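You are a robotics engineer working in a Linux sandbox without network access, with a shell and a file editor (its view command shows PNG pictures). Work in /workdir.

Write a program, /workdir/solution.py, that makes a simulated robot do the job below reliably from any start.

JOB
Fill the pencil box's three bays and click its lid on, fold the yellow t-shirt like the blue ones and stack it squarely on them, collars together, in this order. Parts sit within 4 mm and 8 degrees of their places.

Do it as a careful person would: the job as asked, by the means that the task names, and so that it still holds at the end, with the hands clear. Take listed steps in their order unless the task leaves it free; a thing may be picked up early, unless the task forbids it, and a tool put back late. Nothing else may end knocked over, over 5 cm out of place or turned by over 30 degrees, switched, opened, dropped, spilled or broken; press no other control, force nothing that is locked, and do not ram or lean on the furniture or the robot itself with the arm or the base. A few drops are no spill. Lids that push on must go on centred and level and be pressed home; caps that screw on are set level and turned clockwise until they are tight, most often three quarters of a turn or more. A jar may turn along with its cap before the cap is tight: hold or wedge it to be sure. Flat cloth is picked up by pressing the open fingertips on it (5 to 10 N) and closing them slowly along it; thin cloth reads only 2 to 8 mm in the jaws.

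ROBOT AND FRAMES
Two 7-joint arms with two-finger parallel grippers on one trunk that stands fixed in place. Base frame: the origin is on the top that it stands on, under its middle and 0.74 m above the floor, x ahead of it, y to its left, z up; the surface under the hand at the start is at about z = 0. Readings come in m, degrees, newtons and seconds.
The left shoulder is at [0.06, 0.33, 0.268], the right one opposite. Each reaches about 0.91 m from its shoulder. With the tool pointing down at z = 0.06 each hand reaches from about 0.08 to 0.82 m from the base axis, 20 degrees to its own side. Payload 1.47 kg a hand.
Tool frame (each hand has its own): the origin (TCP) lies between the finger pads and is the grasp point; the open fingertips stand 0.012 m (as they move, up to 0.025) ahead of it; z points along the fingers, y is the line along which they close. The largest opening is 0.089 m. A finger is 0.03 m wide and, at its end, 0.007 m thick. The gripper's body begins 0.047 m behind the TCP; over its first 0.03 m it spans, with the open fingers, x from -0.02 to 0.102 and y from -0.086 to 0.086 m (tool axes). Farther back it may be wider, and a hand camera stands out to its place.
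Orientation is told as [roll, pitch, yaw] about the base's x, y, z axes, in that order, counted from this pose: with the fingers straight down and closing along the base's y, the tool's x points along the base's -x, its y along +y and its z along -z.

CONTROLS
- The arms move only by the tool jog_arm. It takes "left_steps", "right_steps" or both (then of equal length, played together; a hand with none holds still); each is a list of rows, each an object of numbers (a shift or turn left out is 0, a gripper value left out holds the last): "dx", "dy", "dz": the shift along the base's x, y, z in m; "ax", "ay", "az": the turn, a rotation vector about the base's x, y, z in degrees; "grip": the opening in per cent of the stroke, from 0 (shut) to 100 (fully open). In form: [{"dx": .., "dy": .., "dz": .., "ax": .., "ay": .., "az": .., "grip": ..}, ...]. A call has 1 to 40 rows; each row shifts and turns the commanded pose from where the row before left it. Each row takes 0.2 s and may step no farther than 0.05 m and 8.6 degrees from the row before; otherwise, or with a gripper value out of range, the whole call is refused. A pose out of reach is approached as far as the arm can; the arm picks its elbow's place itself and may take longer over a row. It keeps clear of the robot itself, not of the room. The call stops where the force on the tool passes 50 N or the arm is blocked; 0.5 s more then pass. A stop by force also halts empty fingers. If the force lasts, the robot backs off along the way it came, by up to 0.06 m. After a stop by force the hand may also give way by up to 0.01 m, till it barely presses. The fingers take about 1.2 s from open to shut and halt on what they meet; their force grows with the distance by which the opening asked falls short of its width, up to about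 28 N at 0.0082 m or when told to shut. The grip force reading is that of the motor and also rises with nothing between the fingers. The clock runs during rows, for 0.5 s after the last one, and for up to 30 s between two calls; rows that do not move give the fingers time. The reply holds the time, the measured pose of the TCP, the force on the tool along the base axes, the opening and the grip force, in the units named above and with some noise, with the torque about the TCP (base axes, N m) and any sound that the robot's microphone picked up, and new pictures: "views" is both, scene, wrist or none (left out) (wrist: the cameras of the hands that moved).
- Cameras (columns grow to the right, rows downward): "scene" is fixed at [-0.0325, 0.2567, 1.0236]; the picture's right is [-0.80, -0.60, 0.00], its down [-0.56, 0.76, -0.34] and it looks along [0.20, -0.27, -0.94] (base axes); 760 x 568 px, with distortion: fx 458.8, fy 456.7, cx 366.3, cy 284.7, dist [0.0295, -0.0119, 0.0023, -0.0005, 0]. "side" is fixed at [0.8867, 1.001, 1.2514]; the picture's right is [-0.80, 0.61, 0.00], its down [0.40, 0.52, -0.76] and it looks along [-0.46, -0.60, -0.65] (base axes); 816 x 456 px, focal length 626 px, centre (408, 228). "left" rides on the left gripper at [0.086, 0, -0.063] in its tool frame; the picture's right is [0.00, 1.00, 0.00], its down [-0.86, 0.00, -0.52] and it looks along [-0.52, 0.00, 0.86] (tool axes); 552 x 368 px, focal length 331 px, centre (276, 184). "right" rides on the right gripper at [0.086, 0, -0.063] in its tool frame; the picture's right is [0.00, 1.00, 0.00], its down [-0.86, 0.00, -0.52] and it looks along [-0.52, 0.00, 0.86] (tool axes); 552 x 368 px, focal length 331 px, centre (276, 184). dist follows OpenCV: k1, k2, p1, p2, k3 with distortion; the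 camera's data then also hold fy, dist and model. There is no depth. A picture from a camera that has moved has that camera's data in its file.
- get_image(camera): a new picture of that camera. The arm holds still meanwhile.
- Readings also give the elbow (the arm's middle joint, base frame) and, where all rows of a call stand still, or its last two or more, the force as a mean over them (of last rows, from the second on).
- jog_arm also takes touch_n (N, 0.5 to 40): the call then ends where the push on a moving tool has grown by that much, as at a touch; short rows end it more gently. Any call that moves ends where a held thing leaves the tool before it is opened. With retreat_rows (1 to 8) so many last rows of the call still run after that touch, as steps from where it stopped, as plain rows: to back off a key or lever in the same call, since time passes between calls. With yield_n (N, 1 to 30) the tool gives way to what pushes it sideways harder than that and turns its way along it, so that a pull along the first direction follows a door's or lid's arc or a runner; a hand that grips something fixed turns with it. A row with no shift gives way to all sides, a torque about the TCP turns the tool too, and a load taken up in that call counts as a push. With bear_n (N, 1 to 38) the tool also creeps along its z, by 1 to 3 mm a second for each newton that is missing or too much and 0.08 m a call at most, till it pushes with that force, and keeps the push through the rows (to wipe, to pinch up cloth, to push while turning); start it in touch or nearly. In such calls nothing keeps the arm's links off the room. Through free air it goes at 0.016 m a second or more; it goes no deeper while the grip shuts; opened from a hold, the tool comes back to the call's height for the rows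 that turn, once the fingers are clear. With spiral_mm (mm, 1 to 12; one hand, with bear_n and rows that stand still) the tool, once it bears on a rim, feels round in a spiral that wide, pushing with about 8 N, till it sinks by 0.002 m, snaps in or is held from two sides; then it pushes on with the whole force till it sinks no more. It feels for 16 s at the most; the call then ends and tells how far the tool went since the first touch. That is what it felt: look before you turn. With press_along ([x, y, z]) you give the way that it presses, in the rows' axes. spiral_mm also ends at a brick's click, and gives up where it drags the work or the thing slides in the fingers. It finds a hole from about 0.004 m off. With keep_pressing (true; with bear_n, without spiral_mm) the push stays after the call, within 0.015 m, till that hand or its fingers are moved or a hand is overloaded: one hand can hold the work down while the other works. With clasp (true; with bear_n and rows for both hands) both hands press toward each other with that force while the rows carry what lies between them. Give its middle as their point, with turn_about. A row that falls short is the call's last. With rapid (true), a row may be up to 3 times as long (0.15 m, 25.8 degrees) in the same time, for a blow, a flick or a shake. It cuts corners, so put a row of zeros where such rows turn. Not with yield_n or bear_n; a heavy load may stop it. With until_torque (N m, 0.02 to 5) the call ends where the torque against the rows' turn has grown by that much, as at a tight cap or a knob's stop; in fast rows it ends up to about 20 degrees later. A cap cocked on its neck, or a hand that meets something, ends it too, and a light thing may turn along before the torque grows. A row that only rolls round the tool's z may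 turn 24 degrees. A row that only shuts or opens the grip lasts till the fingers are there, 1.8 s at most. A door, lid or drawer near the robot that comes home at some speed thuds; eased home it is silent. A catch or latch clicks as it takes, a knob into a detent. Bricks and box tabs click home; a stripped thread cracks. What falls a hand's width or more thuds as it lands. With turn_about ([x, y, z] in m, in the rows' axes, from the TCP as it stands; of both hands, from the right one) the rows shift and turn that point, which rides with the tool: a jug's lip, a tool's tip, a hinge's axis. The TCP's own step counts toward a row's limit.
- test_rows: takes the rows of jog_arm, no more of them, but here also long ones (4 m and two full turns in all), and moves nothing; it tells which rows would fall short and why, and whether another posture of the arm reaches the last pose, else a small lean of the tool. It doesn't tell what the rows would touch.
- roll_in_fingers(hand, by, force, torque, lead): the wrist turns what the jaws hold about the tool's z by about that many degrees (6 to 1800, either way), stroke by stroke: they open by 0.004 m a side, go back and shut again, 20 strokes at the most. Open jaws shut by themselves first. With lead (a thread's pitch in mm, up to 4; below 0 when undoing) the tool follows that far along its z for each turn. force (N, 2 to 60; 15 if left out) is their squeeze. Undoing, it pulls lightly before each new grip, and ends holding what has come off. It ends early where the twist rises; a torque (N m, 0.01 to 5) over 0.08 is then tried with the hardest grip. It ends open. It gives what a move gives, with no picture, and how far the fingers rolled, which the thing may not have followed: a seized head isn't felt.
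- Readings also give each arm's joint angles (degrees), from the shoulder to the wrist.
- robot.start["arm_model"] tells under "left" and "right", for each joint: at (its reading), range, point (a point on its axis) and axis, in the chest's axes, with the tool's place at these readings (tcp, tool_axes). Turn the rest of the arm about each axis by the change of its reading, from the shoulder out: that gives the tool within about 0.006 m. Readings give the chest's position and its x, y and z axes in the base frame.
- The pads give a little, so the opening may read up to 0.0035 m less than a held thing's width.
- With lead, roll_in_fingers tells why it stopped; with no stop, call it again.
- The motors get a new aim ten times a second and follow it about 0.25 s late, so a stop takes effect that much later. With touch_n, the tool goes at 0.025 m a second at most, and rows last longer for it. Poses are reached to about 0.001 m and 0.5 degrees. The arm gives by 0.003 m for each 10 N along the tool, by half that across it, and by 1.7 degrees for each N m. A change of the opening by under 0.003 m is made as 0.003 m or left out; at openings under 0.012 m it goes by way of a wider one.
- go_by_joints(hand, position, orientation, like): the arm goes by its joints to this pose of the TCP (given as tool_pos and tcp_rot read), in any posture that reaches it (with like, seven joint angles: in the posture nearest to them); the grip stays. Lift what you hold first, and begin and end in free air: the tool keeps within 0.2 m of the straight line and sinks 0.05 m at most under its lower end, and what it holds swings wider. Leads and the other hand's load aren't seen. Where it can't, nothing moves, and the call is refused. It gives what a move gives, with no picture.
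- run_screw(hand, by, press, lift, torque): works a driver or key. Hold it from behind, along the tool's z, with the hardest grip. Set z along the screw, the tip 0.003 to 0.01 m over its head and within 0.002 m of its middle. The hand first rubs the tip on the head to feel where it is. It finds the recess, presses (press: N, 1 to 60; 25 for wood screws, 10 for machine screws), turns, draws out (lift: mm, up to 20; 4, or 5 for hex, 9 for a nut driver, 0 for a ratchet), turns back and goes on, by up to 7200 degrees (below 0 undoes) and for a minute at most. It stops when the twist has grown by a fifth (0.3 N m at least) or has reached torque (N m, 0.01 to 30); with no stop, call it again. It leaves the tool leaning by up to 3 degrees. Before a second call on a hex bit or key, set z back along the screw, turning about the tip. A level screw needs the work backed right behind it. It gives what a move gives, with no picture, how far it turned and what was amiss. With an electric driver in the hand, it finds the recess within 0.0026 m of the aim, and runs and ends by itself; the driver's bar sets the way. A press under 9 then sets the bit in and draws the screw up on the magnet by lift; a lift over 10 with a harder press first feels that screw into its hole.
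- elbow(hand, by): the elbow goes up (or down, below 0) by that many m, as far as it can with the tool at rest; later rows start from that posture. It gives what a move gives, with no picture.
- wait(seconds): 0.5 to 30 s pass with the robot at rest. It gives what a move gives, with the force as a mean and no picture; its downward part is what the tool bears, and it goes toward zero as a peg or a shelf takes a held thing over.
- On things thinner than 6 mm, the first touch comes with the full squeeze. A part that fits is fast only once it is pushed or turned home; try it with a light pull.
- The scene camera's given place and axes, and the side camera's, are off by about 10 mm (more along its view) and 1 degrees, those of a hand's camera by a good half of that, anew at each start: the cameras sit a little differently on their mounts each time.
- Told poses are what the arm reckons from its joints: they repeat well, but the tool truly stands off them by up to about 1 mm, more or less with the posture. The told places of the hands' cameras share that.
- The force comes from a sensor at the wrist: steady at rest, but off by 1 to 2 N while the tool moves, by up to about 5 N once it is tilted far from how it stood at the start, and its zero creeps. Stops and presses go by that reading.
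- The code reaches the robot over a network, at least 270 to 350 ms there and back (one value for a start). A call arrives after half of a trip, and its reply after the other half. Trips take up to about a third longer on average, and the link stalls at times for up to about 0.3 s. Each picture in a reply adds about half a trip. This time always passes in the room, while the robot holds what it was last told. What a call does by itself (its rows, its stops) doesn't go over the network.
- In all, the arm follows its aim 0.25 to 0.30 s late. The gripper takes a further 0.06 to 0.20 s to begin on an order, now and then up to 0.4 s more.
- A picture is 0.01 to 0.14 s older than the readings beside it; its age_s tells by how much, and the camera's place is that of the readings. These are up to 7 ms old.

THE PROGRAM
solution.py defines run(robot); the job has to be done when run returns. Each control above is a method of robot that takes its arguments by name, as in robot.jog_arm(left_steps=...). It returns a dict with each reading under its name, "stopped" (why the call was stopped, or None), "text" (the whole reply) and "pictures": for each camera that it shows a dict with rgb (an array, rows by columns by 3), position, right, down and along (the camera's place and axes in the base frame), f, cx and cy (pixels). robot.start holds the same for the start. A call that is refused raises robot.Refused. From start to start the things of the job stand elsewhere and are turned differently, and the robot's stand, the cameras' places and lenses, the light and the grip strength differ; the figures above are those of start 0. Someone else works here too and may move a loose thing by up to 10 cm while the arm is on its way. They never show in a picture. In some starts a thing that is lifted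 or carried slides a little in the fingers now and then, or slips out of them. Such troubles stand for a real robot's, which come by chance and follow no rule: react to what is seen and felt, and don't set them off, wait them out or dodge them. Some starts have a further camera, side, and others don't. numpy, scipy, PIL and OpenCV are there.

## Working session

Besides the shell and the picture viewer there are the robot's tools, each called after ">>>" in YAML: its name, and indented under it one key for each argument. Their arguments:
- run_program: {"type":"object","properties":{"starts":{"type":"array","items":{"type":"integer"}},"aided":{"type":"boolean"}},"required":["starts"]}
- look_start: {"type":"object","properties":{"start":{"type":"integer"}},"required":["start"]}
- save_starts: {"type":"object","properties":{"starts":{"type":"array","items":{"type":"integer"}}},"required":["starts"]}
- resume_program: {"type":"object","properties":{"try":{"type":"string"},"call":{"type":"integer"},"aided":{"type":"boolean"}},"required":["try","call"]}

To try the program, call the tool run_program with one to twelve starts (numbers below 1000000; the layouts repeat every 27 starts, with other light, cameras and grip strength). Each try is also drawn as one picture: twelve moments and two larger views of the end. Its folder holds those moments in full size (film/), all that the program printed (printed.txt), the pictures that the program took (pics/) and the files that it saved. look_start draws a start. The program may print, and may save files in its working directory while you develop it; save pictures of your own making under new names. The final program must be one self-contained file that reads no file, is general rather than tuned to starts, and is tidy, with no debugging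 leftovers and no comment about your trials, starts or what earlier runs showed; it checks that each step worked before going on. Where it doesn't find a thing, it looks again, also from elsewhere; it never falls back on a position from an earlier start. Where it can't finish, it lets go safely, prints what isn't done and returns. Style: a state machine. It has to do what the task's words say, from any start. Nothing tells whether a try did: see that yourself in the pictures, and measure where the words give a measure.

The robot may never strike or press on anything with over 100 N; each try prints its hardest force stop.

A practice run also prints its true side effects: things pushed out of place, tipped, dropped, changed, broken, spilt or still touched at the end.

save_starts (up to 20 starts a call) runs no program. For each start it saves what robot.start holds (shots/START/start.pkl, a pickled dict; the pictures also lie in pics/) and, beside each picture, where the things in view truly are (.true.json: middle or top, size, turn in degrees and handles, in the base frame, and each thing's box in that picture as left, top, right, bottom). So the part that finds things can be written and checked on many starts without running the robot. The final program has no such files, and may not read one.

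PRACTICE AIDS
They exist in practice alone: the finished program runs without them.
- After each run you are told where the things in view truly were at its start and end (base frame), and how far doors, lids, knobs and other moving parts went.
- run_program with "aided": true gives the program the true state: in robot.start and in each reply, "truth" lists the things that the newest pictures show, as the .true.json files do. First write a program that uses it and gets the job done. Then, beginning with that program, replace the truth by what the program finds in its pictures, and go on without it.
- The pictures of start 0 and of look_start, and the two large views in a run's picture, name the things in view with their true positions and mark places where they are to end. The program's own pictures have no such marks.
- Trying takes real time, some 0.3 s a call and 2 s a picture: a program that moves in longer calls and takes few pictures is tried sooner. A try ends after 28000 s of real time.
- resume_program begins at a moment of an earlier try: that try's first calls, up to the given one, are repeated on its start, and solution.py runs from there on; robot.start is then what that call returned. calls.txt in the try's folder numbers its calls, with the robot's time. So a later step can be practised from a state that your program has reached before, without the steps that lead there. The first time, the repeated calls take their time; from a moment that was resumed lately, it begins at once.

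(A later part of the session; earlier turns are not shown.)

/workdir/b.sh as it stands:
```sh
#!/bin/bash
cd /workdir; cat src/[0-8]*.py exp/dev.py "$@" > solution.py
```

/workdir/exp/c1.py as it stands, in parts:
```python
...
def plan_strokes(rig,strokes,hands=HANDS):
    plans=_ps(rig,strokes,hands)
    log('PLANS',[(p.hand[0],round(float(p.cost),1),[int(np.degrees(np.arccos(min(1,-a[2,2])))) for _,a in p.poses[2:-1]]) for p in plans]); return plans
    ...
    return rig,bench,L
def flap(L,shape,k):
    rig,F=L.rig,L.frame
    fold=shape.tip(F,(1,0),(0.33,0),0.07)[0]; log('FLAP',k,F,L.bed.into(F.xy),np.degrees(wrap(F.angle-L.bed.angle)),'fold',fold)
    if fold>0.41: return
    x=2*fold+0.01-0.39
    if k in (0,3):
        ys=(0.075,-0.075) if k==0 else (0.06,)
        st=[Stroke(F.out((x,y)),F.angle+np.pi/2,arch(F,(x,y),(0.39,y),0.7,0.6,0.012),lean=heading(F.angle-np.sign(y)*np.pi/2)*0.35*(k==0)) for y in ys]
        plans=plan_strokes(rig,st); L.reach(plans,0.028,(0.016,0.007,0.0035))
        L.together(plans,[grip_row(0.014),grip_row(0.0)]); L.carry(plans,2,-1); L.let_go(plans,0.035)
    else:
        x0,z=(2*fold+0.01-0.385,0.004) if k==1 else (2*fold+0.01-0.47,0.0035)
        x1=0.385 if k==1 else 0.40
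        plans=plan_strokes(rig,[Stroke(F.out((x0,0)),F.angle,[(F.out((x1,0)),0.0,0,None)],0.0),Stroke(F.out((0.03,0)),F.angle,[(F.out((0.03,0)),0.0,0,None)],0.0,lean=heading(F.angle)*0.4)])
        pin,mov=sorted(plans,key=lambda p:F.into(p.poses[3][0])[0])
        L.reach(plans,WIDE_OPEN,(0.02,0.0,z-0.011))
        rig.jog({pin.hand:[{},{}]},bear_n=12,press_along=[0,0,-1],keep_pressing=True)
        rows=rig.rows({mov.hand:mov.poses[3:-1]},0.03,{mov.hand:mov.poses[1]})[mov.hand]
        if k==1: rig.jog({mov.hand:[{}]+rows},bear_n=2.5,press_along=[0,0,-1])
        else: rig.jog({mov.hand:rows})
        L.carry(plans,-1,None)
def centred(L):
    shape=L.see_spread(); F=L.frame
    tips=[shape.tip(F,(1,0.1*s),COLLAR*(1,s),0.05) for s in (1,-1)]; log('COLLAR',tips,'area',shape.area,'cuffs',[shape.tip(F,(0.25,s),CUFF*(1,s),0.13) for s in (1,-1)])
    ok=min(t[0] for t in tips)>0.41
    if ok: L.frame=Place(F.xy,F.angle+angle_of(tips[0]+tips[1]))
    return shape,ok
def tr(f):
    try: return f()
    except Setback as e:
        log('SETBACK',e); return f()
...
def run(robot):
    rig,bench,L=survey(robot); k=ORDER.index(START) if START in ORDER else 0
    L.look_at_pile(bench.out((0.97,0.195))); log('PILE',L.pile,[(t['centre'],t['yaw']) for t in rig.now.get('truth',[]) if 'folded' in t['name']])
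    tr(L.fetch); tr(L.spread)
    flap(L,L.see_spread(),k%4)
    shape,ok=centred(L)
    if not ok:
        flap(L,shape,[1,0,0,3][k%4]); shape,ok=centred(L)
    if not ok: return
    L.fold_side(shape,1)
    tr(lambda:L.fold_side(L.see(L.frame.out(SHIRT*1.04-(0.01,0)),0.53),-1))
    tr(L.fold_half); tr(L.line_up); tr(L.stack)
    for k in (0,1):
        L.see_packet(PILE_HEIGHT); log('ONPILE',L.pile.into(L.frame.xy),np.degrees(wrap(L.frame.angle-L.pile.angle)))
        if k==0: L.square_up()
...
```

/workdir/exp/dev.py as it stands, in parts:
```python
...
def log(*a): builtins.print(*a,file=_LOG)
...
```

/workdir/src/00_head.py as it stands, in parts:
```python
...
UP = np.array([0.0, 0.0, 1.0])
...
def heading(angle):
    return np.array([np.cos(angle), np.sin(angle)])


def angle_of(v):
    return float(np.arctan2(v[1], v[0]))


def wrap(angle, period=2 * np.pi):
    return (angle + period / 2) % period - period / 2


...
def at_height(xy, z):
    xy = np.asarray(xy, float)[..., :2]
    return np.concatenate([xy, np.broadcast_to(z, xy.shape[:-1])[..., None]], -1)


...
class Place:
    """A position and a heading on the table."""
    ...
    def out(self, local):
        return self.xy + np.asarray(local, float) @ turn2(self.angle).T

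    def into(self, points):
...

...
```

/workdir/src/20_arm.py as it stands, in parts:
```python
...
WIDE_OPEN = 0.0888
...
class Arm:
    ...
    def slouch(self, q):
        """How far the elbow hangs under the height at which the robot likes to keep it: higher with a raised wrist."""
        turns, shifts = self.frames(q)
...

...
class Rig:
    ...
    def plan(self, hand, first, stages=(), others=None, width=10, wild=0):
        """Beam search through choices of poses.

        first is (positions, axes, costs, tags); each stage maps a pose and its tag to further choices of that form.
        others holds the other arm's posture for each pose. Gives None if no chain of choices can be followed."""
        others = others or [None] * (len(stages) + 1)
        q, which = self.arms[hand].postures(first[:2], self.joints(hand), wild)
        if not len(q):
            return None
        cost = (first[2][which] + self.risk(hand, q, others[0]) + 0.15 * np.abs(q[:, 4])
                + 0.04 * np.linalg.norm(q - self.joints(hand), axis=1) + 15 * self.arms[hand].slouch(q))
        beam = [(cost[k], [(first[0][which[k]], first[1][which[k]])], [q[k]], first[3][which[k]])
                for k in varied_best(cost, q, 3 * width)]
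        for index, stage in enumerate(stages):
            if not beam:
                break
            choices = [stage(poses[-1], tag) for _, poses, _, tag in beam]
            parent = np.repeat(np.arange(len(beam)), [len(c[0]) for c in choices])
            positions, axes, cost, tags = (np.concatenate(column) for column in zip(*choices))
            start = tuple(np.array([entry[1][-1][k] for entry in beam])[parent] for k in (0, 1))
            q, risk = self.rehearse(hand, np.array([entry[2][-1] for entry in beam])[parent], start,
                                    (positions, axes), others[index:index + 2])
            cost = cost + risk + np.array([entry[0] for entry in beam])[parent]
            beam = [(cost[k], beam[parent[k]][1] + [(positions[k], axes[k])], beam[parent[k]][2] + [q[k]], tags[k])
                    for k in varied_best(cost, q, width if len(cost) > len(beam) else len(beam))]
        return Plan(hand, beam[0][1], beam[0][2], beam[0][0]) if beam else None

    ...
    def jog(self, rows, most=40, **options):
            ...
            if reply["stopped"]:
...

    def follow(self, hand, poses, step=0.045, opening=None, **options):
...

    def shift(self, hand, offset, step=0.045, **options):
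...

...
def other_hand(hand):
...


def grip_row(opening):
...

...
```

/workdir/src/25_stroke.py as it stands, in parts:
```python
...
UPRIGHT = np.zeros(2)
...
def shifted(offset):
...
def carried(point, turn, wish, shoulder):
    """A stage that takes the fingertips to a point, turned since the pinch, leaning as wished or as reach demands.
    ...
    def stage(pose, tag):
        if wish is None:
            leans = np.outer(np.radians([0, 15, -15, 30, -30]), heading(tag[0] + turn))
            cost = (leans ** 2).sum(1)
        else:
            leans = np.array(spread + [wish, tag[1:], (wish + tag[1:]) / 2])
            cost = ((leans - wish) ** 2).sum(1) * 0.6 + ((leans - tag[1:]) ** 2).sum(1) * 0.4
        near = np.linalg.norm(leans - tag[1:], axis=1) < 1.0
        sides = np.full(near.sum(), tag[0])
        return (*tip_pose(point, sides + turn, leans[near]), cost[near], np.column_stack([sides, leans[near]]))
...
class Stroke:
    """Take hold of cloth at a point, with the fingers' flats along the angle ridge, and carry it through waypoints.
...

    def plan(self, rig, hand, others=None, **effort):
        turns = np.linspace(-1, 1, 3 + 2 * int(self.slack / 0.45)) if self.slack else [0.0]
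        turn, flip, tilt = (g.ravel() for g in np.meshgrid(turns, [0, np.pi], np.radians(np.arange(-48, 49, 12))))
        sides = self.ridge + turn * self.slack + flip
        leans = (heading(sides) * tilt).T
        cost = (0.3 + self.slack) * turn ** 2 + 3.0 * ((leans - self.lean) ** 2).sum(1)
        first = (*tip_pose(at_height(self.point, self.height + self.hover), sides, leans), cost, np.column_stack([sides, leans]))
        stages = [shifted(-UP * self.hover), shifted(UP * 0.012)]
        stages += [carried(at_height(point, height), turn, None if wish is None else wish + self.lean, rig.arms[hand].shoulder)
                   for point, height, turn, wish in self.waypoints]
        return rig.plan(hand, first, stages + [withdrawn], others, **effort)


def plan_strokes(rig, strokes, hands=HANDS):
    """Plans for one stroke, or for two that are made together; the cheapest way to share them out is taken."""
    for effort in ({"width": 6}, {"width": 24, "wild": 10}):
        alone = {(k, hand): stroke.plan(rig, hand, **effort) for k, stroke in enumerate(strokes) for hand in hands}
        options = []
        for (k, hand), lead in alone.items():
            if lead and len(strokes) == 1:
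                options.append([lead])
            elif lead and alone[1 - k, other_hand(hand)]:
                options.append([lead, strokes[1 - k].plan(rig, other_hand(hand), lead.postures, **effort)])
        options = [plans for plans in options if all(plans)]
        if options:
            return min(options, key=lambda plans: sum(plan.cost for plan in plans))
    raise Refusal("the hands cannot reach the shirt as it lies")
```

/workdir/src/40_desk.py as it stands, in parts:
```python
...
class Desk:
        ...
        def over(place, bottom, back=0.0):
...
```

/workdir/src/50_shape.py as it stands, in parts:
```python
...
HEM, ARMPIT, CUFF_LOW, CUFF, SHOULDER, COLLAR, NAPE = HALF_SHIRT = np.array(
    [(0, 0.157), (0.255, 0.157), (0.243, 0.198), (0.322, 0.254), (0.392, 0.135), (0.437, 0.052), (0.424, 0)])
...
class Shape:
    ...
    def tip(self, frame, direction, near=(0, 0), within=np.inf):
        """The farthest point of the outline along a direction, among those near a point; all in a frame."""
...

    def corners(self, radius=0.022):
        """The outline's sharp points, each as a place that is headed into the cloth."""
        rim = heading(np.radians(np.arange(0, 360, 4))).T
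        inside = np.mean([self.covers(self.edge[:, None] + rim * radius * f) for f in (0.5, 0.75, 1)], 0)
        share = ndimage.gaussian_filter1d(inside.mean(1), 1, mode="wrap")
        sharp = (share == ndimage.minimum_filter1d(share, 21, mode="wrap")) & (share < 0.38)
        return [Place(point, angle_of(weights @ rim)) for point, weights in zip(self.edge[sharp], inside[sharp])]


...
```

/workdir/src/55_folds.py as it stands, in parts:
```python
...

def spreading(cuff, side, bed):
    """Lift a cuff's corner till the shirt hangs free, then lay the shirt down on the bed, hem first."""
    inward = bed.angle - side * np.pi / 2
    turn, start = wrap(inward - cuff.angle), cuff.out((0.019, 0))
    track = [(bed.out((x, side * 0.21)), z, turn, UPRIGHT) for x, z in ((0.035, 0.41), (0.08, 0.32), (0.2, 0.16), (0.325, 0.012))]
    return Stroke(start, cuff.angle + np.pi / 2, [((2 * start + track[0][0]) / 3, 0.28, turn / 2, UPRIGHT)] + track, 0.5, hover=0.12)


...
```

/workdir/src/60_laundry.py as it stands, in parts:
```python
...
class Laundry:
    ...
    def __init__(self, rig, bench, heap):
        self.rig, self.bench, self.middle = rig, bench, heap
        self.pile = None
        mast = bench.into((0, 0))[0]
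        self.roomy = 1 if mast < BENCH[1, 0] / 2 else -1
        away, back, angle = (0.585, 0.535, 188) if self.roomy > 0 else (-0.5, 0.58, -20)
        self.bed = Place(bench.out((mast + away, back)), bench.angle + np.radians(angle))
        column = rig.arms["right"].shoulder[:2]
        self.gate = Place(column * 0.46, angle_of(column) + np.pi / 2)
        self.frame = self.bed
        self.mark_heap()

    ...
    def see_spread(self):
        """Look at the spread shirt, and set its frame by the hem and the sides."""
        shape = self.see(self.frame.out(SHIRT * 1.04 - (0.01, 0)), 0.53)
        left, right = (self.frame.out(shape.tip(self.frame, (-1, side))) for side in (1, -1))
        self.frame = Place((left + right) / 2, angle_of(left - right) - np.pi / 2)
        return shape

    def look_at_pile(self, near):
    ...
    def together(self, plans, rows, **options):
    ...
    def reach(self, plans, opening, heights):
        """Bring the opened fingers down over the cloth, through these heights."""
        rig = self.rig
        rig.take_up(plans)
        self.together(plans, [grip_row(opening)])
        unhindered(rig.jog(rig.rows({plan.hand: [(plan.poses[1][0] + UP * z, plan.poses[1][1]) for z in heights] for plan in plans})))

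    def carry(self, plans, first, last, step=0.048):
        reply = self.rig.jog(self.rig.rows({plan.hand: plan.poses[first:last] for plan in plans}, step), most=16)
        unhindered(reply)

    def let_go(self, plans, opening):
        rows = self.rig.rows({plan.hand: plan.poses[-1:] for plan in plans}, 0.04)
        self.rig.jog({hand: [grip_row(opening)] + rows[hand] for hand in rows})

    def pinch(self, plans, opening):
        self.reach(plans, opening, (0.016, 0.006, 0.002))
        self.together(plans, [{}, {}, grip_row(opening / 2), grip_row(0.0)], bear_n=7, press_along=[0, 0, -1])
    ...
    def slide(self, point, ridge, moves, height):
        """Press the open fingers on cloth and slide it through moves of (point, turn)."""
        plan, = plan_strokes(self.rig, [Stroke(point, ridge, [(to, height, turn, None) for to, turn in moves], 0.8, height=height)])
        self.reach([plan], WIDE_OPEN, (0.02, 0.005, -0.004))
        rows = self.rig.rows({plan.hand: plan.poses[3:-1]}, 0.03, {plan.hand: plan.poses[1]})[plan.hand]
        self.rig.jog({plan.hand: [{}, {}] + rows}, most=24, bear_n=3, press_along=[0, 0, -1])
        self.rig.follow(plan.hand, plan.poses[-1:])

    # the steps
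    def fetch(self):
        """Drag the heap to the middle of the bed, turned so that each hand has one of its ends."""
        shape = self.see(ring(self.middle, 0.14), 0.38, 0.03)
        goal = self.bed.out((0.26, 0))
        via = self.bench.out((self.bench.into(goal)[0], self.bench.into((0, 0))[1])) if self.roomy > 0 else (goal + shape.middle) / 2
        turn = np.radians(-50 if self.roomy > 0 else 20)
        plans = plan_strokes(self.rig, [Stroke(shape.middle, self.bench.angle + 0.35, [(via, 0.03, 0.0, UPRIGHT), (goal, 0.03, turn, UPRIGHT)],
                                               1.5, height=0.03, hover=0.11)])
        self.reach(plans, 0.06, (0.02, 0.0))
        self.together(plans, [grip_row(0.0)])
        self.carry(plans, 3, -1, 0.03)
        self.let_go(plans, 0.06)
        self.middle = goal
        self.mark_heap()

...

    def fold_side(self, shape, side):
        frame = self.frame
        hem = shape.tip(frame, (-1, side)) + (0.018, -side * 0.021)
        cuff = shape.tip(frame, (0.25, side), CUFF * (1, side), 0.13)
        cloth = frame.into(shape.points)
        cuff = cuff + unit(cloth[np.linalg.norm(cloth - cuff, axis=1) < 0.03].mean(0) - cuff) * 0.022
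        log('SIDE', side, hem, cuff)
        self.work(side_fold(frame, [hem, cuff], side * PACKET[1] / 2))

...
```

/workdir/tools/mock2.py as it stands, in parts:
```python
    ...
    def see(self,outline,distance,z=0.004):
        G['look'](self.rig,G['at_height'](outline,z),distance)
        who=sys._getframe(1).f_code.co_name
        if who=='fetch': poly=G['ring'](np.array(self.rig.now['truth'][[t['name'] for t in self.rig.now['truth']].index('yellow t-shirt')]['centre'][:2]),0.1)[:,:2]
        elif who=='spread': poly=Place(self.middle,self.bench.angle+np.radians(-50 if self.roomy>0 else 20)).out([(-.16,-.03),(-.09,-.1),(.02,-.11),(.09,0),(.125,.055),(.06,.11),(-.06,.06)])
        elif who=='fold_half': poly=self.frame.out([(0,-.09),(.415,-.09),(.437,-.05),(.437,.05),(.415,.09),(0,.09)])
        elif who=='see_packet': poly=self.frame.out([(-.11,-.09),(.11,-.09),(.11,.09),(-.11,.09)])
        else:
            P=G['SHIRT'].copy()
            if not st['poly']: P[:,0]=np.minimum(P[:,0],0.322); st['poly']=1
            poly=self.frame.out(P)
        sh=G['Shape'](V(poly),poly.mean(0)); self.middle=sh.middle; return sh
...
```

View /workdir/view/a.png

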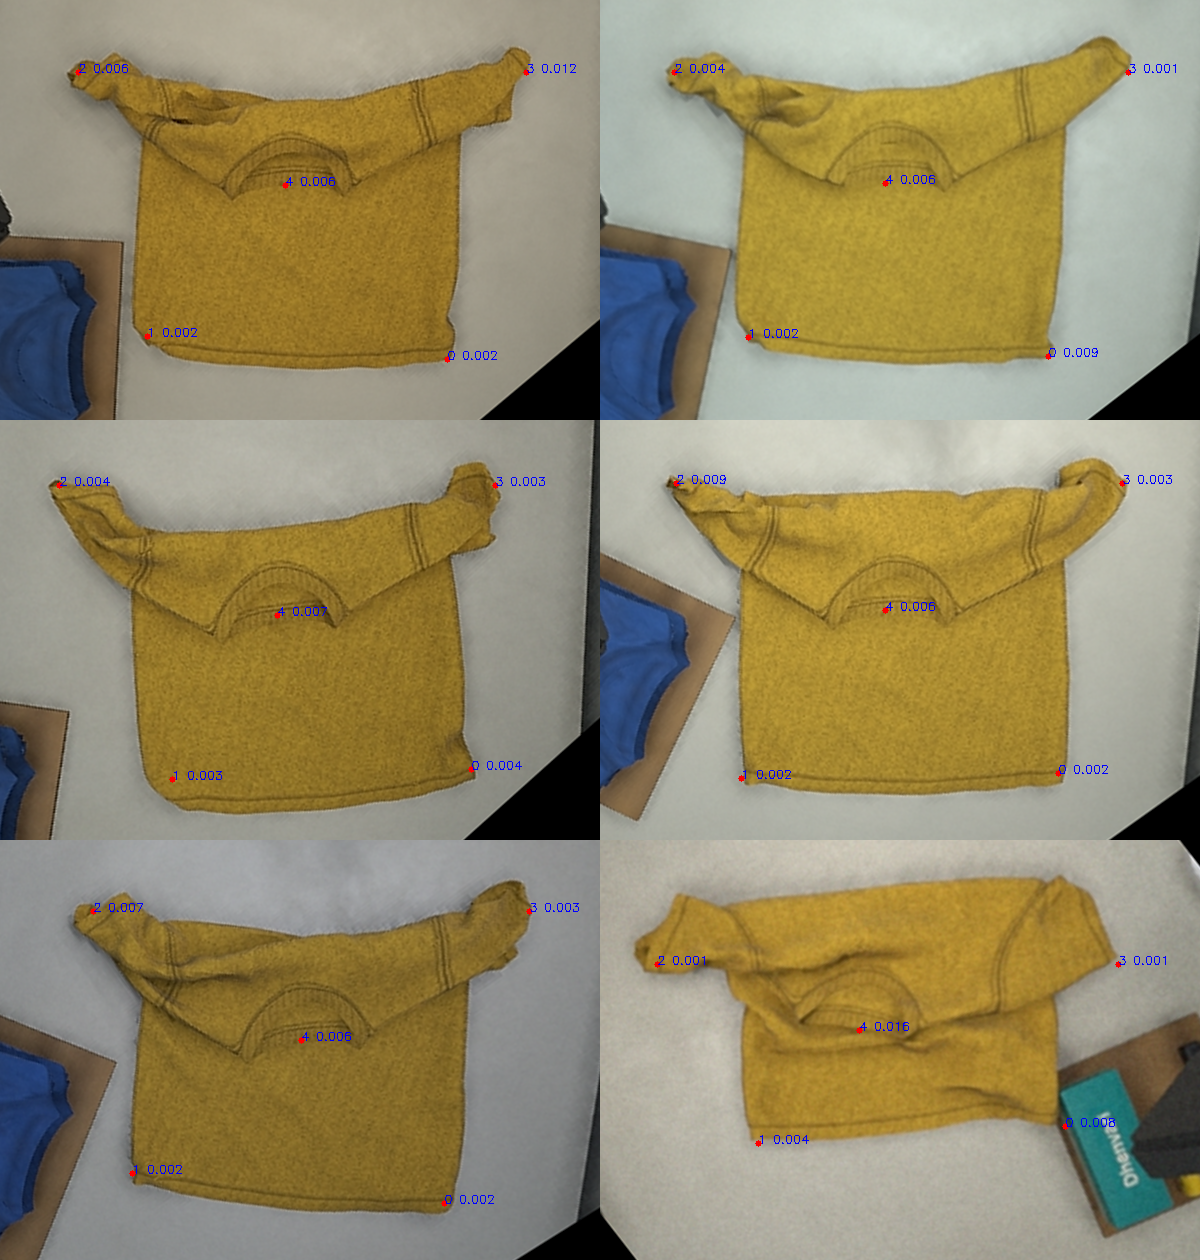

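```bash
cd /workdir; python3 - <<'E'
p='src/20_arm.py'; s=open(p).read()
s=s.replace("+ 15 * self.arms[hand].slouch(q))","+ 25 * self.arms[hand].slouch(q))")
open(p,'w').write(s)
p='src/25_stroke.py'; s=open(p).read()
s=s.replace('''            leans = np.outer(np.radians([0, 15, -15, 30, -30]), heading(tag[0] + turn))
            cost = (leans ** 2).sum(1)
''','''            change = np.radians([0, 12, -12, 24, -24, 36, -36])
            tilts = np.clip(tag[1:] @ heading(tag[0]) + change, -0.85, 0.85)
            leans, cost = np.outer(tilts, heading(tag[0] + turn)), change ** 2 + 0.5 * tilts ** 2
''')
s=s.replace("options.append([lead, strokes[1 - k].plan(rig, other_hand(hand), lead.postures, **effort)])","options.append([lead, strokes[1 - k].plan(rig, other_hand(hand), lead.postures, **effort)][::1 - 2 * k])")
open(p,'w').write(s)
p='src/55_folds.py'; s=open(p).read()
s=s.replace("side * 0.21)), z, turn, UPRIGHT) for x, z in ((0.035, 0.41), (0.08, 0.32), (0.2, 0.16), (0.325, 0.012))]","side * SPAN)), z, turn, UPRIGHT) for x, z in ((0.035, 0.41), (0.06, 0.32), (0.18, 0.17), (0.305, 0.012))]")
s=s.replace("\n\ndef spreading","SPAN = 0.225\n\n\ndef spreading")
s+='''

def rubbing(frame, track, ridge, slack=0.0, lean=UPRIGHT):
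    """Rub the open fingertips along a track on the table."""
    return Stroke(frame.out(track[0]), frame.angle + ridge, [(frame.out(point), 0.0, 0.0, None) for point in track[1:]], slack, lean, hover=0.06)
'''
open(p,'w').write(s)
p='src/50_shape.py'; s=open(p).read()
s=s.replace('''    def corners(self''','''    def body(self, frame):
        """The frame of the spread shirt, from its sides and hem, starting at a rough one."""
        left, right = (frame.out(self.tip(frame, (-1, side * 0.6))) for side in (1, -1))
        frame = Place((left + right) / 2, angle_of(left - right) - np.pi / 2)
        for _ in range(2):
            x, y = frame.into(self.edge).T
            sides = [(x > 0.04) & (x < 0.2) & (np.abs(side * y - HEM[1]) < 0.04) for side in (1, -1)]
            hem = (np.abs(x) < 0.06) & (np.abs(y) < 0.11)
            if min(part.sum() for part in (*sides, hem)) < 40:
                break
            slope, offset = np.mean([np.polyfit(x[side], y[side], 1) for side in sides], 0)
            frame = Place(frame.out((np.median(x[hem]), offset)), frame.angle + np.arctan(slope))
        return frame

    def corners(self''')
open(p,'w').write(s)
p='src/60_laundry.py'; s=open(p).read()
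s=s.replace('''        left, right = (self.frame.out(shape.tip(self.frame, (-1, side))) for side in (1, -1))
        self.frame = Place((left + right) / 2, angle_of(left - right) - np.pi / 2)
''','''        self.frame = shape.body(self.frame)
''')
s=s.replace('''        rows = self.rig.rows({plan.hand: plan.poses[-1:] for plan in plans}, 0.04)
        self.rig.jog({hand: [grip_row(opening)] + rows[hand] for hand in rows})
''','''        self.together(plans, [grip_row(opening)])
        self.withdraw(plans)

    def withdraw(self, plans):
        for _ in range(3):
            if not self.rig.jog(self.rig.rows({plan.hand: plan.poses[-1:] for plan in plans}, 0.04))["stopped"]:
                return

    def rub(self, plans, force):
        """Follow the plans' waypoints while bearing down."""
        rows = self.rig.rows({plan.hand: plan.poses[3:-1] for plan in plans}, 0.03, {plan.hand: plan.poses[1] for plan in plans})
        self.rig.jog({hand: [{}] + rows[hand] for hand in rows}, most=24, bear_n=force, press_along=[0, 0, -1])
''')
s=s.replace('''        rows = self.rig.rows({plan.hand: plan.poses[3:-1]}, 0.03, {plan.hand: plan.poses[1]})[plan.hand]
        self.rig.jog({plan.hand: [{}, {}] + rows}, most=24, bear_n=3, press_along=[0, 0, -1])
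        self.rig.follow(plan.hand, plan.poses[-1:])
''','''        self.rub([plan], 3)
        self.withdraw([plan])
''').replace("WIDE_OPEN, (0.02, 0.005, -0.004))","WIDE_OPEN, (0.02, 0.003, -0.008))")
s=s.replace('''        goal = self.bed.out((0.26, 0))
        via = self.bench.out((self.bench.into(goal)[0], self.bench.into((0, 0))[1])) if self.roomy > 0 else (goal + shape.middle) / 2
        turn = np.radians(-50 if self.roomy > 0 else 20)
''','''        via, goal, turn = ((0.282, 0.133), (0.26, 0), -0.87) if self.roomy > 0 else ((0.21, -0.02), (0.33, 0.09), 0.0)
        via, goal = self.bed.out([via, goal])
''')
s=s.replace('''    def fold_side(''','''    def open_flap(self, start, force):
        """Draw the hem to its place and hold it down there, while the other hand wipes the turned-over top flat."""
        frame = self.frame
        pull = np.clip(frame.into(self.bed.xy)[0], -0.12, 0)
        holding, wiping = plans = plan_strokes(self.rig, [rubbing(frame, [(0.025, 0), (0.025 + pull, 0)], 0.0, lean=heading(frame.angle) * 0.3),
                                                          rubbing(frame, [(start, 0), (0.4 + pull, 0)], 0.0)])
        self.reach(plans, WIDE_OPEN, (0.02,))
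        self.rig.shift(holding.hand, -UP * 0.027, 0.012)
        self.rub([holding], 4)
        self.rig.jog({holding.hand: [{}, {}]}, bear_n=12, press_along=[0, 0, -1], keep_pressing=True)
        wiping.poses[1] = wiping.poses[1][0] + at_height(heading(frame.angle) * pull, 0.0), wiping.poses[1][1]
        self.rig.follow(wiping.hand, [(wiping.poses[1][0] + UP * z, wiping.poses[1][1]) for z in (0.02, 0.002, -0.006)])
        self.rub([wiping], force)
        self.withdraw(plans)
        self.frame = Place(frame.out((pull, 0)), frame.angle)

    def smooth_sleeves(self, opening, force):
        strokes = [rubbing(self.frame, np.array([(0.33, 0.075), (0.315, 0.16), (0.28, 0.245)]) * (1, side), np.pi / 2 + side * 0.2, 0.3) for side in (1, -1)]
        plans = plan_strokes(self.rig, strokes)
        self.reach(plans, opening, (0.02, 0.008, 0.003 - 0.01 * (opening > 0.08)))
        self.rub(plans, force)
        self.withdraw(plans)

    def fold_side(''')
open(p,'w').write(s)
s=open('exp/c1.py').read()
a=s.index('def flap'); b=s.index('def centred')
s=s[:a]+s[b:]
a=s.index('    flap(L,L.see'); b=s.index('    if not ok: return')
s=s[:a]+'''    for n in (0,1):
        if n==0: shape,ok=centred(L)
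        F=L.frame; fold=shape.tip(F,(1,0),(0.3,0),0.07)[0]; log('FLAP',k,L.bed.into(F.xy),np.degrees(wrap(F.angle-L.bed.angle)),'fold',fold)
        if ok: break
        L.open_flap(max(fold-(0.115,0.05)[(k+n)%2],0.145),2.5); shape,ok=centred(L)
    L.smooth_sleeves(*[(0.055,2.5),(0.085,1.5)][k//2%2]); shape,ok=centred(L)
'''+s[b:]
s=s.replace("    L.look_at_pile(bench","    global SPAN; SPAN=(0.222,0.232,0.242)[k%3]\n    L.look_at_pile(bench")
s=s.replace("    L.fold_side(shape,1)","    tr(lambda:L.fold_side(shape,1))")
open('exp/c2.py','w').write(s)
E
./b.sh exp/c2.py; sed -i 's/np.radians(-50 if self.roomy>0 else 20)/np.radians(-50 if self.roomy>0 else 0)/; s/P\[:,0\]=np.minimum(P\[:,0\],0.322); st/P[:,0]=np.minimum(P[:,0],0.27)+0.04; st/' tools/mock2.py; python3 tools/mock2.py 1 2 4 12 13 2>&1 | grep -v '^  #' | grep -v -E '    shirt|PACKET|HALF|COLLAR' | cut -c1-220
```

```text
===== 1
PILE (-0.2899, 0.5303, -135.0 deg) []
PLANS [('l', 0.7, [12, 6, 3])]
PLANS [('r', 1.9, [0, 17, 61, 46, 33, 16]), ('l', 0.2, [0, 0, 0, 0, 0, 17])]
FLAP 0 [ 0.03955226 -0.00124707] 0.1279374849705732 fold 0.270750509527411
PLANS [('l', 3.5, [36, 24]), ('r', 1.7, [12, 24])]
FLAP 0 [-0.00018151 -0.00207075] 0.06776621125530878 fold 0.4244944499076702
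PLANS [('l', 2.2, [23, 0, 12]), ('r', 0.4, [0, 0, 23])]
SIDE 1 [0.01900009 0.13461932] [0.31696144 0.2315454 ]
PLANS [('l', 0.4, [0, 4, 12, 22, 17]), ('r', 4.7, [23, 15, 0, 17, 32])]
SIDE -1 [ 0.01966237 -0.13714009] [ 0.31734781 -0.23114921]
PLANS [('l', 1.9, [23, 14, 18, 18, 18]), ('r', 2.5, [24, 17, 18, 0, 0])]
PLANS [('l', 0.5, [12, 16, 20, 34, 36]), ('r', 2.1, [36, 32, 32, 17, 32])]
PLANS [('l', 0.1, [0, 0])]
PLANS [('l', 0.2, [0, 8, 18, 23, 26])]
ONPILE [1.06066017e-03 7.86909383e-17] 0.49999999999999434
PLANS [('l', 0.1, [0, 0])]
ONPILE [2.12132034e-03 3.96291351e-17] 0.49999999999999434
cpu 14.805569171905518
===== 2
PILE (-0.2546, 0.4950, -135.0 deg) []
PLANS [('l', 0.9, [23, 12, 6])]
PLANS [('r', 2.4, [0, 17, 62, 46, 32, 17]), ('l', 0.2, [0, 0, 0, 0, 0, 17])]
FLAP 1 [ 0.03955226 -0.00124707] 0.1279374849705732 fold 0.270750509527411
PLANS [('l', 0.3, [12, 0]), ('r', 0.8, [0, 23])]
FLAP 1 [-0.00018151 -0.00207075] 0.06776621125530878 fold 0.4244944499076702
PLANS [('l', 2.2, [23, 0, 12]), ('r', 0.3, [0, 12, 23])]
SIDE 1 [0.01900009 0.13461932] [0.31700667 0.23153462]
PLANS [('l', 0.5, [0, 4, 12, 22, 17]), ('r', 4.7, [24, 15, 0, 18, 33])]
SIDE -1 [ 0.01966237 -0.13714009] [ 0.31726893 -0.23116866]
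PLANS [('l', 1.9, [23, 14, 18, 18, 18]), ('r', 2.5, [23, 17, 18, 0, 0])]
PLANS [('l', 0.5, [12, 16, 20, 34, 36]), ('r', 2.1, [36, 32, 32, 17, 32])]
PLANS [('l', 0.1, [0, 0])]
PLANS [('l', 0.2, [0, 8, 18, 23, 26])]
ONPILE [1.06066017e-03 1.94701031e-19] 0.49999999999999434
PLANS [('l', 0.2, [0, 0])]
ONPILE [ 2.12132034e-03 -3.88671022e-17] 0.49999999999999434
cpu 11.994213819503784
===== 4
PILE (-0.2899, 0.5303, -135.0 deg) []
PLANS [('l', 1.0, [24, 12, 6])]
PLANS [('r', 4.1, [0, 17, 61, 46, 32, 32]), ('l', 0.2, [0, 0, 0, 0, 0, 17])]
FLAP 2 [ 0.03955226 -0.00124707] 0.1279374849705732 fold 0.270750509527411
PLANS [('l', 3.5, [36, 24]), ('r', 1.7, [12, 24])]
FLAP 2 [-0.00018151 -0.00207075] 0.06776621125530878 fold 0.4244944499076702
PLANS [('l', 2.2, [23, 0, 12]), ('r', 0.4, [0, 0, 23])]
SIDE 1 [0.01900009 0.13461932] [0.31696144 0.2315454 ]
PLANS [('l', 0.2, [0, 4, 12, 22, 31]), ('r', 4.9, [24, 15, 16, 16, 0])]
SIDE -1 [ 0.01966237 -0.13714009] [ 0.31734781 -0.23114921]
PLANS [('l', 1.9, [23, 14, 18, 18, 18]), ('r', 2.8, [36, 8, 14, 0, 18])]
PLANS [('l', 0.5, [12, 16, 20, 34, 36]), ('r', 2.1, [36, 32, 32, 17, 32])]
PLANS [('l', 0.1, [0, 0])]
PLANS [('l', 0.2, [0, 8, 18, 23, 26])]
ONPILE [1.06066017e-03 7.86909383e-17] 0.49999999999999434
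PLANS [('l', 0.1, [0, 0])]
ONPILE [2.12132034e-03 3.96291351e-17] 0.49999999999999434
cpu 16.09964609146118
===== 12
PILE (-0.2475, -0.1485, -45.0 deg) []
PLANS [('r', 0.8, [0, 0, 0])]
SETBACK the hands cannot reach the shirt as it lies
Traceback (most recent call last):
  File "<string>", line 1770, in tr
  File "<string>", line 1603, in spread
  File "<string>", line 1571, in work
  File "<string>", line 1751, in plan_strokes
  File "<string>", line 870, in plan_strokes
Refusal: the hands cannot reach the shirt as it lies

During handling of the above exception, another exception occurred:

Traceback (most recent call last):
  File "<string>", line 1744, in run
  File "<string>", line 1778, in run
  File "<string>", line 1772, in tr
  File "<string>", line 1603, in spread
  File "<string>", line 1571, in work
  File "<string>", line 1751, in plan_strokes
  File "<string>", line 870, in plan_strokes
Refusal: the hands cannot reach the shirt as it lies

cpu 9.232747316360474
===== 13
PILE (-0.2475, -0.1485, -45.0 deg) []
PLANS [('l', 0.3, [0, 0, 0])]
PLANS [('l', 0.2, [0, 0, 0, 0, 0, 17]), ('r', 4.2, [0, 0, 46, 46, 23, 11])]
FLAP 9 [0.04121011 0.00038569] 0.036913007739490265 fold 0.2710832366349391
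PLANS [('l', 0.1, [12, 12]), ('r', 0.1, [0, 0])]
FLAP 9 [0.00108831 0.00118511] -0.024789471256913304 fold 0.4241373806822763
PLANS [('r', 0.3, [0, 12, 23]), ('l', 3.3, [23, 0, 23])]
SIDE 1 [0.01877404 0.13568354] [0.31735921 0.23070537]
PLANS [('l', 1.0, [23, 14, 15, 23, 31]), ('r', 0.2, [0, 4, 12, 22, 31])]
SIDE -1 [ 0.02030199 -0.13496718] [ 0.31786466 -0.23058777]
PLANS [('l', 0.2, [0, 4, 12, 22, 31]), ('r', 0.3, [12, 7, 20, 26, 26])]
PLANS [('r', 0.3, [12, 16, 20, 26, 17]), ('l', 1.9, [36, 28, 28, 29, 46])]
PLANS [('l', 0.0, [0, 0])]
PLANS [('r', 0.8, [12, 12, 12, 10, 16, 22, 25])]
ONPILE [ 1.95438067e-17 -1.06066017e-03] 0.0
PLANS [('r', 0.1, [0, 0])]
ONPILE [ 1.95677814e-17 -2.12132034e-03] 0.0
cpu 17.197812795639038
```

```bash
cd /workdir; python3 - <<'E'
p='src/25_stroke.py'; s=open(p).read()
s=s.replace('''        stages += [carried(at_height(point, height), turn, None if wish is None else wish + self.lean, rig.arms[hand].shoulder)
                   for point, height, turn, wish in self.waypoints]
''','''        stages += [carried(at_height(point, height), turn, None if wish is None else wish + self.lean, rig.arms[hand].shoulder)
                   for point, height, turn, wish in self.waypoints]
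        stages += [shifted(0 * UP)] * (count - len(self.waypoints))
''').replace("def plan(self, rig, hand, others=None, **effort):\n",'def plan(self, rig, hand, count, others=None, **effort):\n        """The hand rests at its last waypoint till count of them are over."""\n')
s=s.replace("stroke.plan(rig, hand, **effort)","stroke.plan(rig, hand, count, **effort)").replace("other_hand(hand), lead.postures","other_hand(hand), count, lead.postures")
s=s.replace('''    for effort in ({"width": 6}''','''    count = max(len(stroke.waypoints) for stroke in strokes)
    for effort in ({"width": 6}''')
open(p,'w').write(s)
p='src/55_folds.py'; s=open(p).read()
s=s.replace("side * SPAN))","side * (SPAN - 0.015 * (z > 0.4))))")
open(p,'w').write(s)
p='src/60_laundry.py'; s=open(p).read()
s=s.replace("(-0.5, 0.58, -20)","(-0.51, 0.55, -15)")
s=s.replace('''    def rub(self, plans, force):''','''    def rub(self, plans, force, first=3, last=-1):''')
s=s.replace('''self.rig.rows({plan.hand: plan.poses[3:-1] for plan in plans}, 0.03, {plan.hand: plan.poses[1] for plan in plans})''','''self.rig.rows({plan.hand: plan.poses[first:last] for plan in plans}, 0.03,
                             {plan.hand: plan.poses[1 if first == 3 else first - 1] for plan in plans})''')
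a=s.index('        holding, wiping = plans'); b=s.index('        self.withdraw(plans)\n        self.frame = Place(frame.out((pull')
s=s[:a]+'''        holding, wiping = plans = plan_strokes(self.rig, [
            rubbing(frame, [(0.025, 0), (0.025 + pull, 0)], 0.0, lean=heading(frame.angle) * 0.3),
            rubbing(frame, [(start, 0), (start + pull, 0), (0.4 + pull, 0)], 0.0)])
        self.reach(plans, WIDE_OPEN, (0.02, 0.003, -0.006))
        self.rub(plans, 3, 3, 4)
        self.together([holding], [{}, {}], bear_n=12, press_along=[0, 0, -1], keep_pressing=True)
        self.rub([wiping], force, 4)
'''+s[b:]
open(p,'w').write(s)
E
./b.sh exp/c2.py;  python3 tools/mock2.py 1 4 12 13 26 2>&1 | grep -v '^  #' | grep -v -E '    shirt|PACKET|HALF|COLLAR|PILE' | cut -c1-220
```

```text
===== 1
PLANS [('l', 0.7, [12, 6, 3])]
PLANS [('r', 1.9, [0, 17, 62, 46, 33, 16]), ('l', 0.2, [0, 0, 0, 0, 0, 17])]
FLAP 0 [ 0.03955226 -0.00124707] 0.1279374849705732 fold 0.270750509527411
Traceback (most recent call last):
  File "<string>", line 1746, in run
  File "<string>", line 1785, in run
  File "<string>", line 1615, in open_flap
  File "<string>", line 1753, in plan_strokes
  File "<string>", line 873, in plan_strokes
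Refusal: the hands cannot reach the shirt as it lies

cpu 6.488414764404297
===== 4
PLANS [('l', 1.0, [24, 12, 6])]
PLANS [('r', 3.3, [0, 17, 62, 61, 46, 32]), ('l', 0.2, [0, 0, 0, 0, 0, 17])]
FLAP 2 [ 0.03955226 -0.00124707] 0.1279374849705732 fold 0.270750509527411
Traceback (most recent call last):
  File "<string>", line 1746, in run
  File "<string>", line 1785, in run
  File "<string>", line 1615, in open_flap
  File "<string>", line 1753, in plan_strokes
  File "<string>", line 873, in plan_strokes
Refusal: the hands cannot reach the shirt as it lies

cpu 6.605015516281128
===== 12
PLANS [('r', 0.8, [0, 0, 0])]
PLANS [('l', 0.3, [0, 0, 0, 0, 0, 17]), ('r', 2.5, [0, 0, 46, 46, 23, 17])]
FLAP 8 [0.04124763 0.00017128] 0.0242589042814305 fold 0.2708622200094447
PLANS [('l', 3.5, [35, 35, 35]), ('r', 0.1, [0, 0, 0])]
FLAP 8 [0.00139199 0.000267  ] 0.08315346118482492 fold 0.4233378737764919
PLANS [('r', 0.4, [0, 0, 23]), ('l', 3.3, [23, 0, 23])]
SIDE 1 [0.02019764 0.13648553] [0.31751517 0.23084577]
PLANS [('l', 0.7, [11, 7, 12, 22, 22]), ('r', 0.2, [0, 4, 12, 22, 31])]
SIDE -1 [ 0.02089387 -0.13522134] [ 0.31800913 -0.23108057]
PLANS [('l', 0.2, [0, 4, 12, 22, 31]), ('r', 0.8, [12, 8, 13, 18, 18])]
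PLANS [('r', 0.3, [23, 22, 23, 27, 17]), ('l', 3.0, [12, 17, 32, 32, 32])]
PLANS [('r', 0.1, [0, 0])]
PLANS [('r', 0.8, [12, 12, 12, 10, 16, 22, 25])]
PLANS [('r', 0.1, [0, 0])]
cpu 11.188276052474976
===== 13
PLANS [('l', 0.3, [0, 0, 0])]
PLANS [('l', 0.2, [0, 0, 0, 0, 0, 17]), ('r', 1.1, [0, 0, 32, 32, 16, 8])]
FLAP 9 [0.04124763 0.00017128] 0.0242589042814305 fold 0.2708622200094447
PLANS [('l', 0.3, [23, 23, 23]), ('r', 0.0, [0, 0, 0])]
FLAP 9 [0.00139199 0.000267  ] 0.08315346118482492 fold 0.4233378737764919
PLANS [('r', 0.4, [0, 0, 23]), ('l', 3.4, [23, 0, 23])]
SIDE 1 [0.02019764 0.13648553] [0.31751517 0.23084577]
PLANS [('l', 0.7, [11, 7, 12, 22, 22]), ('r', 0.2, [0, 4, 12, 22, 31])]
SIDE -1 [ 0.02089387 -0.13522134] [ 0.31800913 -0.23108057]
PLANS [('l', 0.2, [0, 4, 12, 22, 31]), ('r', 0.8, [12, 8, 13, 18, 18])]
PLANS [('r', 0.3, [23, 22, 23, 27, 17]), ('l', 3.0, [12, 17, 32, 32, 32])]
PLANS [('r', 0.1, [0, 0])]
PLANS [('r', 0.8, [12, 12, 12, 10, 16, 22, 25])]
PLANS [('r', 0.1, [0, 0])]
cpu 14.043578863143921
===== 26
PLANS [('r', 0.1, [0, 0, 0])]
PLANS [('l', 0.3, [0, 0, 0, 0, 0, 17]), ('r', 1.6, [0, 0, 32, 46, 23, 11])]
FLAP 10 [0.04124763 0.00017128] 0.0242589042814305 fold 0.2708622200094447
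PLANS [('l', 3.5, [35, 35, 35]), ('r', 0.0, [0, 0, 0])]
FLAP 10 [0.00139199 0.000267  ] 0.08315346118482492 fold 0.4233378737764919
PLANS [('r', 0.4, [0, 0, 23]), ('l', 3.3, [23, 0, 23])]
SIDE 1 [0.02019764 0.13648553] [0.31751517 0.23084577]
PLANS [('l', 0.7, [11, 7, 12, 22, 22]), ('r', 0.2, [0, 4, 12, 22, 31])]
SIDE -1 [ 0.02089387 -0.13522134] [ 0.31800913 -0.23108057]
PLANS [('l', 0.2, [0, 4, 12, 22, 31]), ('r', 0.8, [12, 8, 13, 18, 18])]
PLANS [('r', 0.3, [23, 22, 23, 27, 17]), ('l', 3.0, [12, 17, 32, 32, 32])]
PLANS [('r', 0.1, [0, 0])]
PLANS [('r', 1.3, [12, 12, 12, 10, 32, 30, 29])]
PLANS [('r', 0.2, [0, 0])]
cpu 11.453234910964966
```

```bash
cd /workdir; python3 - <<'E'
p='src/60_laundry.py'; s=open(p).read()
s=s.replace("lean=heading(frame.angle) * 0.3),\n","lean=0.4),\n").replace("(0.4 + pull, 0)], 0.0)])","(0.4 + pull, 0)], 0.0, lean=-0.22)])")
s=s.replace("(0.33, 0.075)","(0.33, 0.08)").replace("np.pi / 2 + side * 0.2, 0.3)","np.pi / 2 + side * 0.2, 0.3, -side * 0.22)")
open(p,'w').write(s)
p='src/55_folds.py'; s=open(p).read()
s=s.replace("slack=0.0, lean=UPRIGHT)","slack=0.0, lean=0.0)").replace("slack, lean, hover=0.06)","slack,\n                  heading(frame.angle + ridge) * lean, hover=0.06)")
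open(p,'w').write(s)
E
./b.sh exp/c2.py;  python3 tools/mock2.py 1 12 2>&1 | grep -v '^  #' | grep -v -E '    shirt|PACKET|HALF|COLLAR|PILE' | cut -c1-220
```

```text
===== 1
PLANS [('l', 0.7, [12, 6, 3])]
PLANS [('r', 1.9, [0, 17, 62, 46, 33, 16]), ('l', 0.2, [0, 0, 0, 0, 0, 17])]
FLAP 0 [ 0.03955226 -0.00124707] 0.1279374849705732 fold 0.270750509527411
Traceback (most recent call last):
  File "<string>", line 1747, in run
  File "<string>", line 1786, in run
  File "<string>", line 1616, in open_flap
  File "<string>", line 1754, in plan_strokes
  File "<string>", line 873, in plan_strokes
Refusal: the hands cannot reach the shirt as it lies

cpu 6.649510145187378
===== 12
PLANS [('r', 0.8, [0, 0, 0])]
PLANS [('l', 0.3, [0, 0, 0, 0, 0, 17]), ('r', 2.5, [0, 0, 46, 46, 23, 17])]
FLAP 8 [0.04124763 0.00017128] 0.0242589042814305 fold 0.2708622200094447
PLANS [('l', 0.1, [23, 12, 12]), ('r', 2.5, [36, 36, 12])]
FLAP 8 [0.00139199 0.000267  ] 0.08315346118482492 fold 0.4233378737764919
PLANS [('r', 0.4, [12, 0, 23]), ('l', 2.3, [23, 0, 23])]
SIDE 1 [0.02019764 0.13648553] [0.31751517 0.23084577]
PLANS [('l', 0.7, [11, 7, 12, 22, 22]), ('r', 0.2, [0, 4, 12, 22, 31])]
SIDE -1 [ 0.02089387 -0.13522134] [ 0.31800913 -0.23108057]
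PLANS [('l', 0.2, [0, 4, 12, 22, 31]), ('r', 0.8, [12, 8, 13, 18, 18])]
PLANS [('r', 0.3, [23, 22, 23, 27, 17]), ('l', 3.0, [12, 17, 32, 32, 32])]
PLANS [('r', 0.1, [0, 0])]
PLANS [('r', 0.8, [12, 12, 12, 10, 16, 22, 25])]
PLANS [('r', 0.1, [0, 0])]
cpu 13.464446783065796
```

```bash
cd /workdir; sed -i 's/change \*\* 2 + 0.5 \* tilts \*\* 2/np.abs(change)/' src/25_stroke.py
./b.sh exp/c2.py;  python3 tools/mock2.py 1 4 26 2>&1 | grep -v '^  #' | grep -v -E '    shirt|PACKET|HALF|COLLAR|PILE|SIDE' | cut -c1-220
```

```text
===== 1
PLANS [('l', 0.7, [12, 6, 3])]
PLANS [('r', 1.9, [0, 17, 62, 46, 33, 16]), ('l', 0.2, [0, 0, 0, 0, 0, 17])]
FLAP 0 [ 0.03955226 -0.00124707] 0.1279374849705732 fold 0.270750509527411
PLANS [('l', 4.1, [24, 24, 24]), ('r', 1.5, [24, 24, 12])]
FLAP 0 [-0.00018151 -0.00207075] 0.06776621125530878 fold 0.4244944499076702
PLANS [('l', 1.6, [23, 0, 12]), ('r', 0.9, [12, 12, 23])]
PLANS [('l', 0.4, [0, 4, 12, 22, 17]), ('r', 4.7, [23, 15, 0, 17, 32])]
PLANS [('l', 1.9, [23, 14, 18, 18, 18]), ('r', 2.5, [24, 17, 18, 0, 0])]
PLANS [('l', 0.5, [12, 16, 20, 34, 36]), ('r', 2.1, [36, 32, 32, 17, 32])]
PLANS [('l', 0.1, [0, 0])]
PLANS [('l', 0.2, [0, 8, 18, 23, 26])]
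PLANS [('l', 0.1, [0, 0])]
cpu 16.73789119720459
===== 4
PLANS [('l', 1.0, [24, 12, 6])]
PLANS [('r', 3.3, [0, 17, 62, 61, 46, 32]), ('l', 0.2, [0, 0, 0, 0, 0, 17])]
FLAP 2 [ 0.03955226 -0.00124707] 0.1279374849705732 fold 0.270750509527411
PLANS [('l', 4.1, [24, 24, 24]), ('r', 1.5, [24, 24, 12])]
FLAP 2 [-0.00018151 -0.00207075] 0.06776621125530878 fold 0.4244944499076702
PLANS [('l', 1.6, [23, 0, 12]), ('r', 0.9, [12, 12, 23])]
PLANS [('l', 0.2, [0, 4, 12, 22, 31]), ('r', 4.9, [24, 15, 16, 16, 0])]
PLANS [('l', 1.9, [23, 14, 18, 18, 18]), ('r', 2.8, [36, 8, 14, 0, 18])]
PLANS [('l', 0.5, [12, 16, 20, 34, 36]), ('r', 2.1, [36, 32, 32, 17, 32])]
PLANS [('l', 0.1, [0, 0])]
PLANS [('l', 0.2, [0, 8, 18, 23, 26])]
PLANS [('l', 0.1, [0, 0])]
cpu 16.918108463287354
===== 26
PLANS [('r', 0.1, [0, 0, 0])]
PLANS [('l', 0.3, [0, 0, 0, 0, 0, 17]), ('r', 1.6, [0, 0, 32, 46, 23, 11])]
FLAP 10 [0.04124763 0.00017128] 0.0242589042814305 fold 0.2708622200094447
PLANS [('l', 0.1, [23, 23, 23]), ('r', 2.5, [36, 36, 12])]
FLAP 10 [0.00139199 0.000267  ] 0.08315346118482492 fold 0.4233378737764919
PLANS [('l', 2.4, [23, 12, 36]), ('r', 1.0, [12, 12, 23])]
PLANS [('l', 0.6, [11, 7, 12, 22, 22]), ('r', 0.2, [0, 4, 12, 22, 31])]
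PLANS [('l', 0.2, [0, 4, 12, 22, 31]), ('r', 0.8, [12, 8, 13, 18, 18])]
PLANS [('r', 0.3, [23, 22, 23, 27, 17]), ('l', 3.0, [12, 17, 32, 32, 32])]
PLANS [('r', 0.1, [0, 0])]
PLANS [('r', 1.3, [12, 12, 12, 10, 32, 30, 29])]
PLANS [('r', 0.2, [0, 0])]
cpu 13.228697299957275
```

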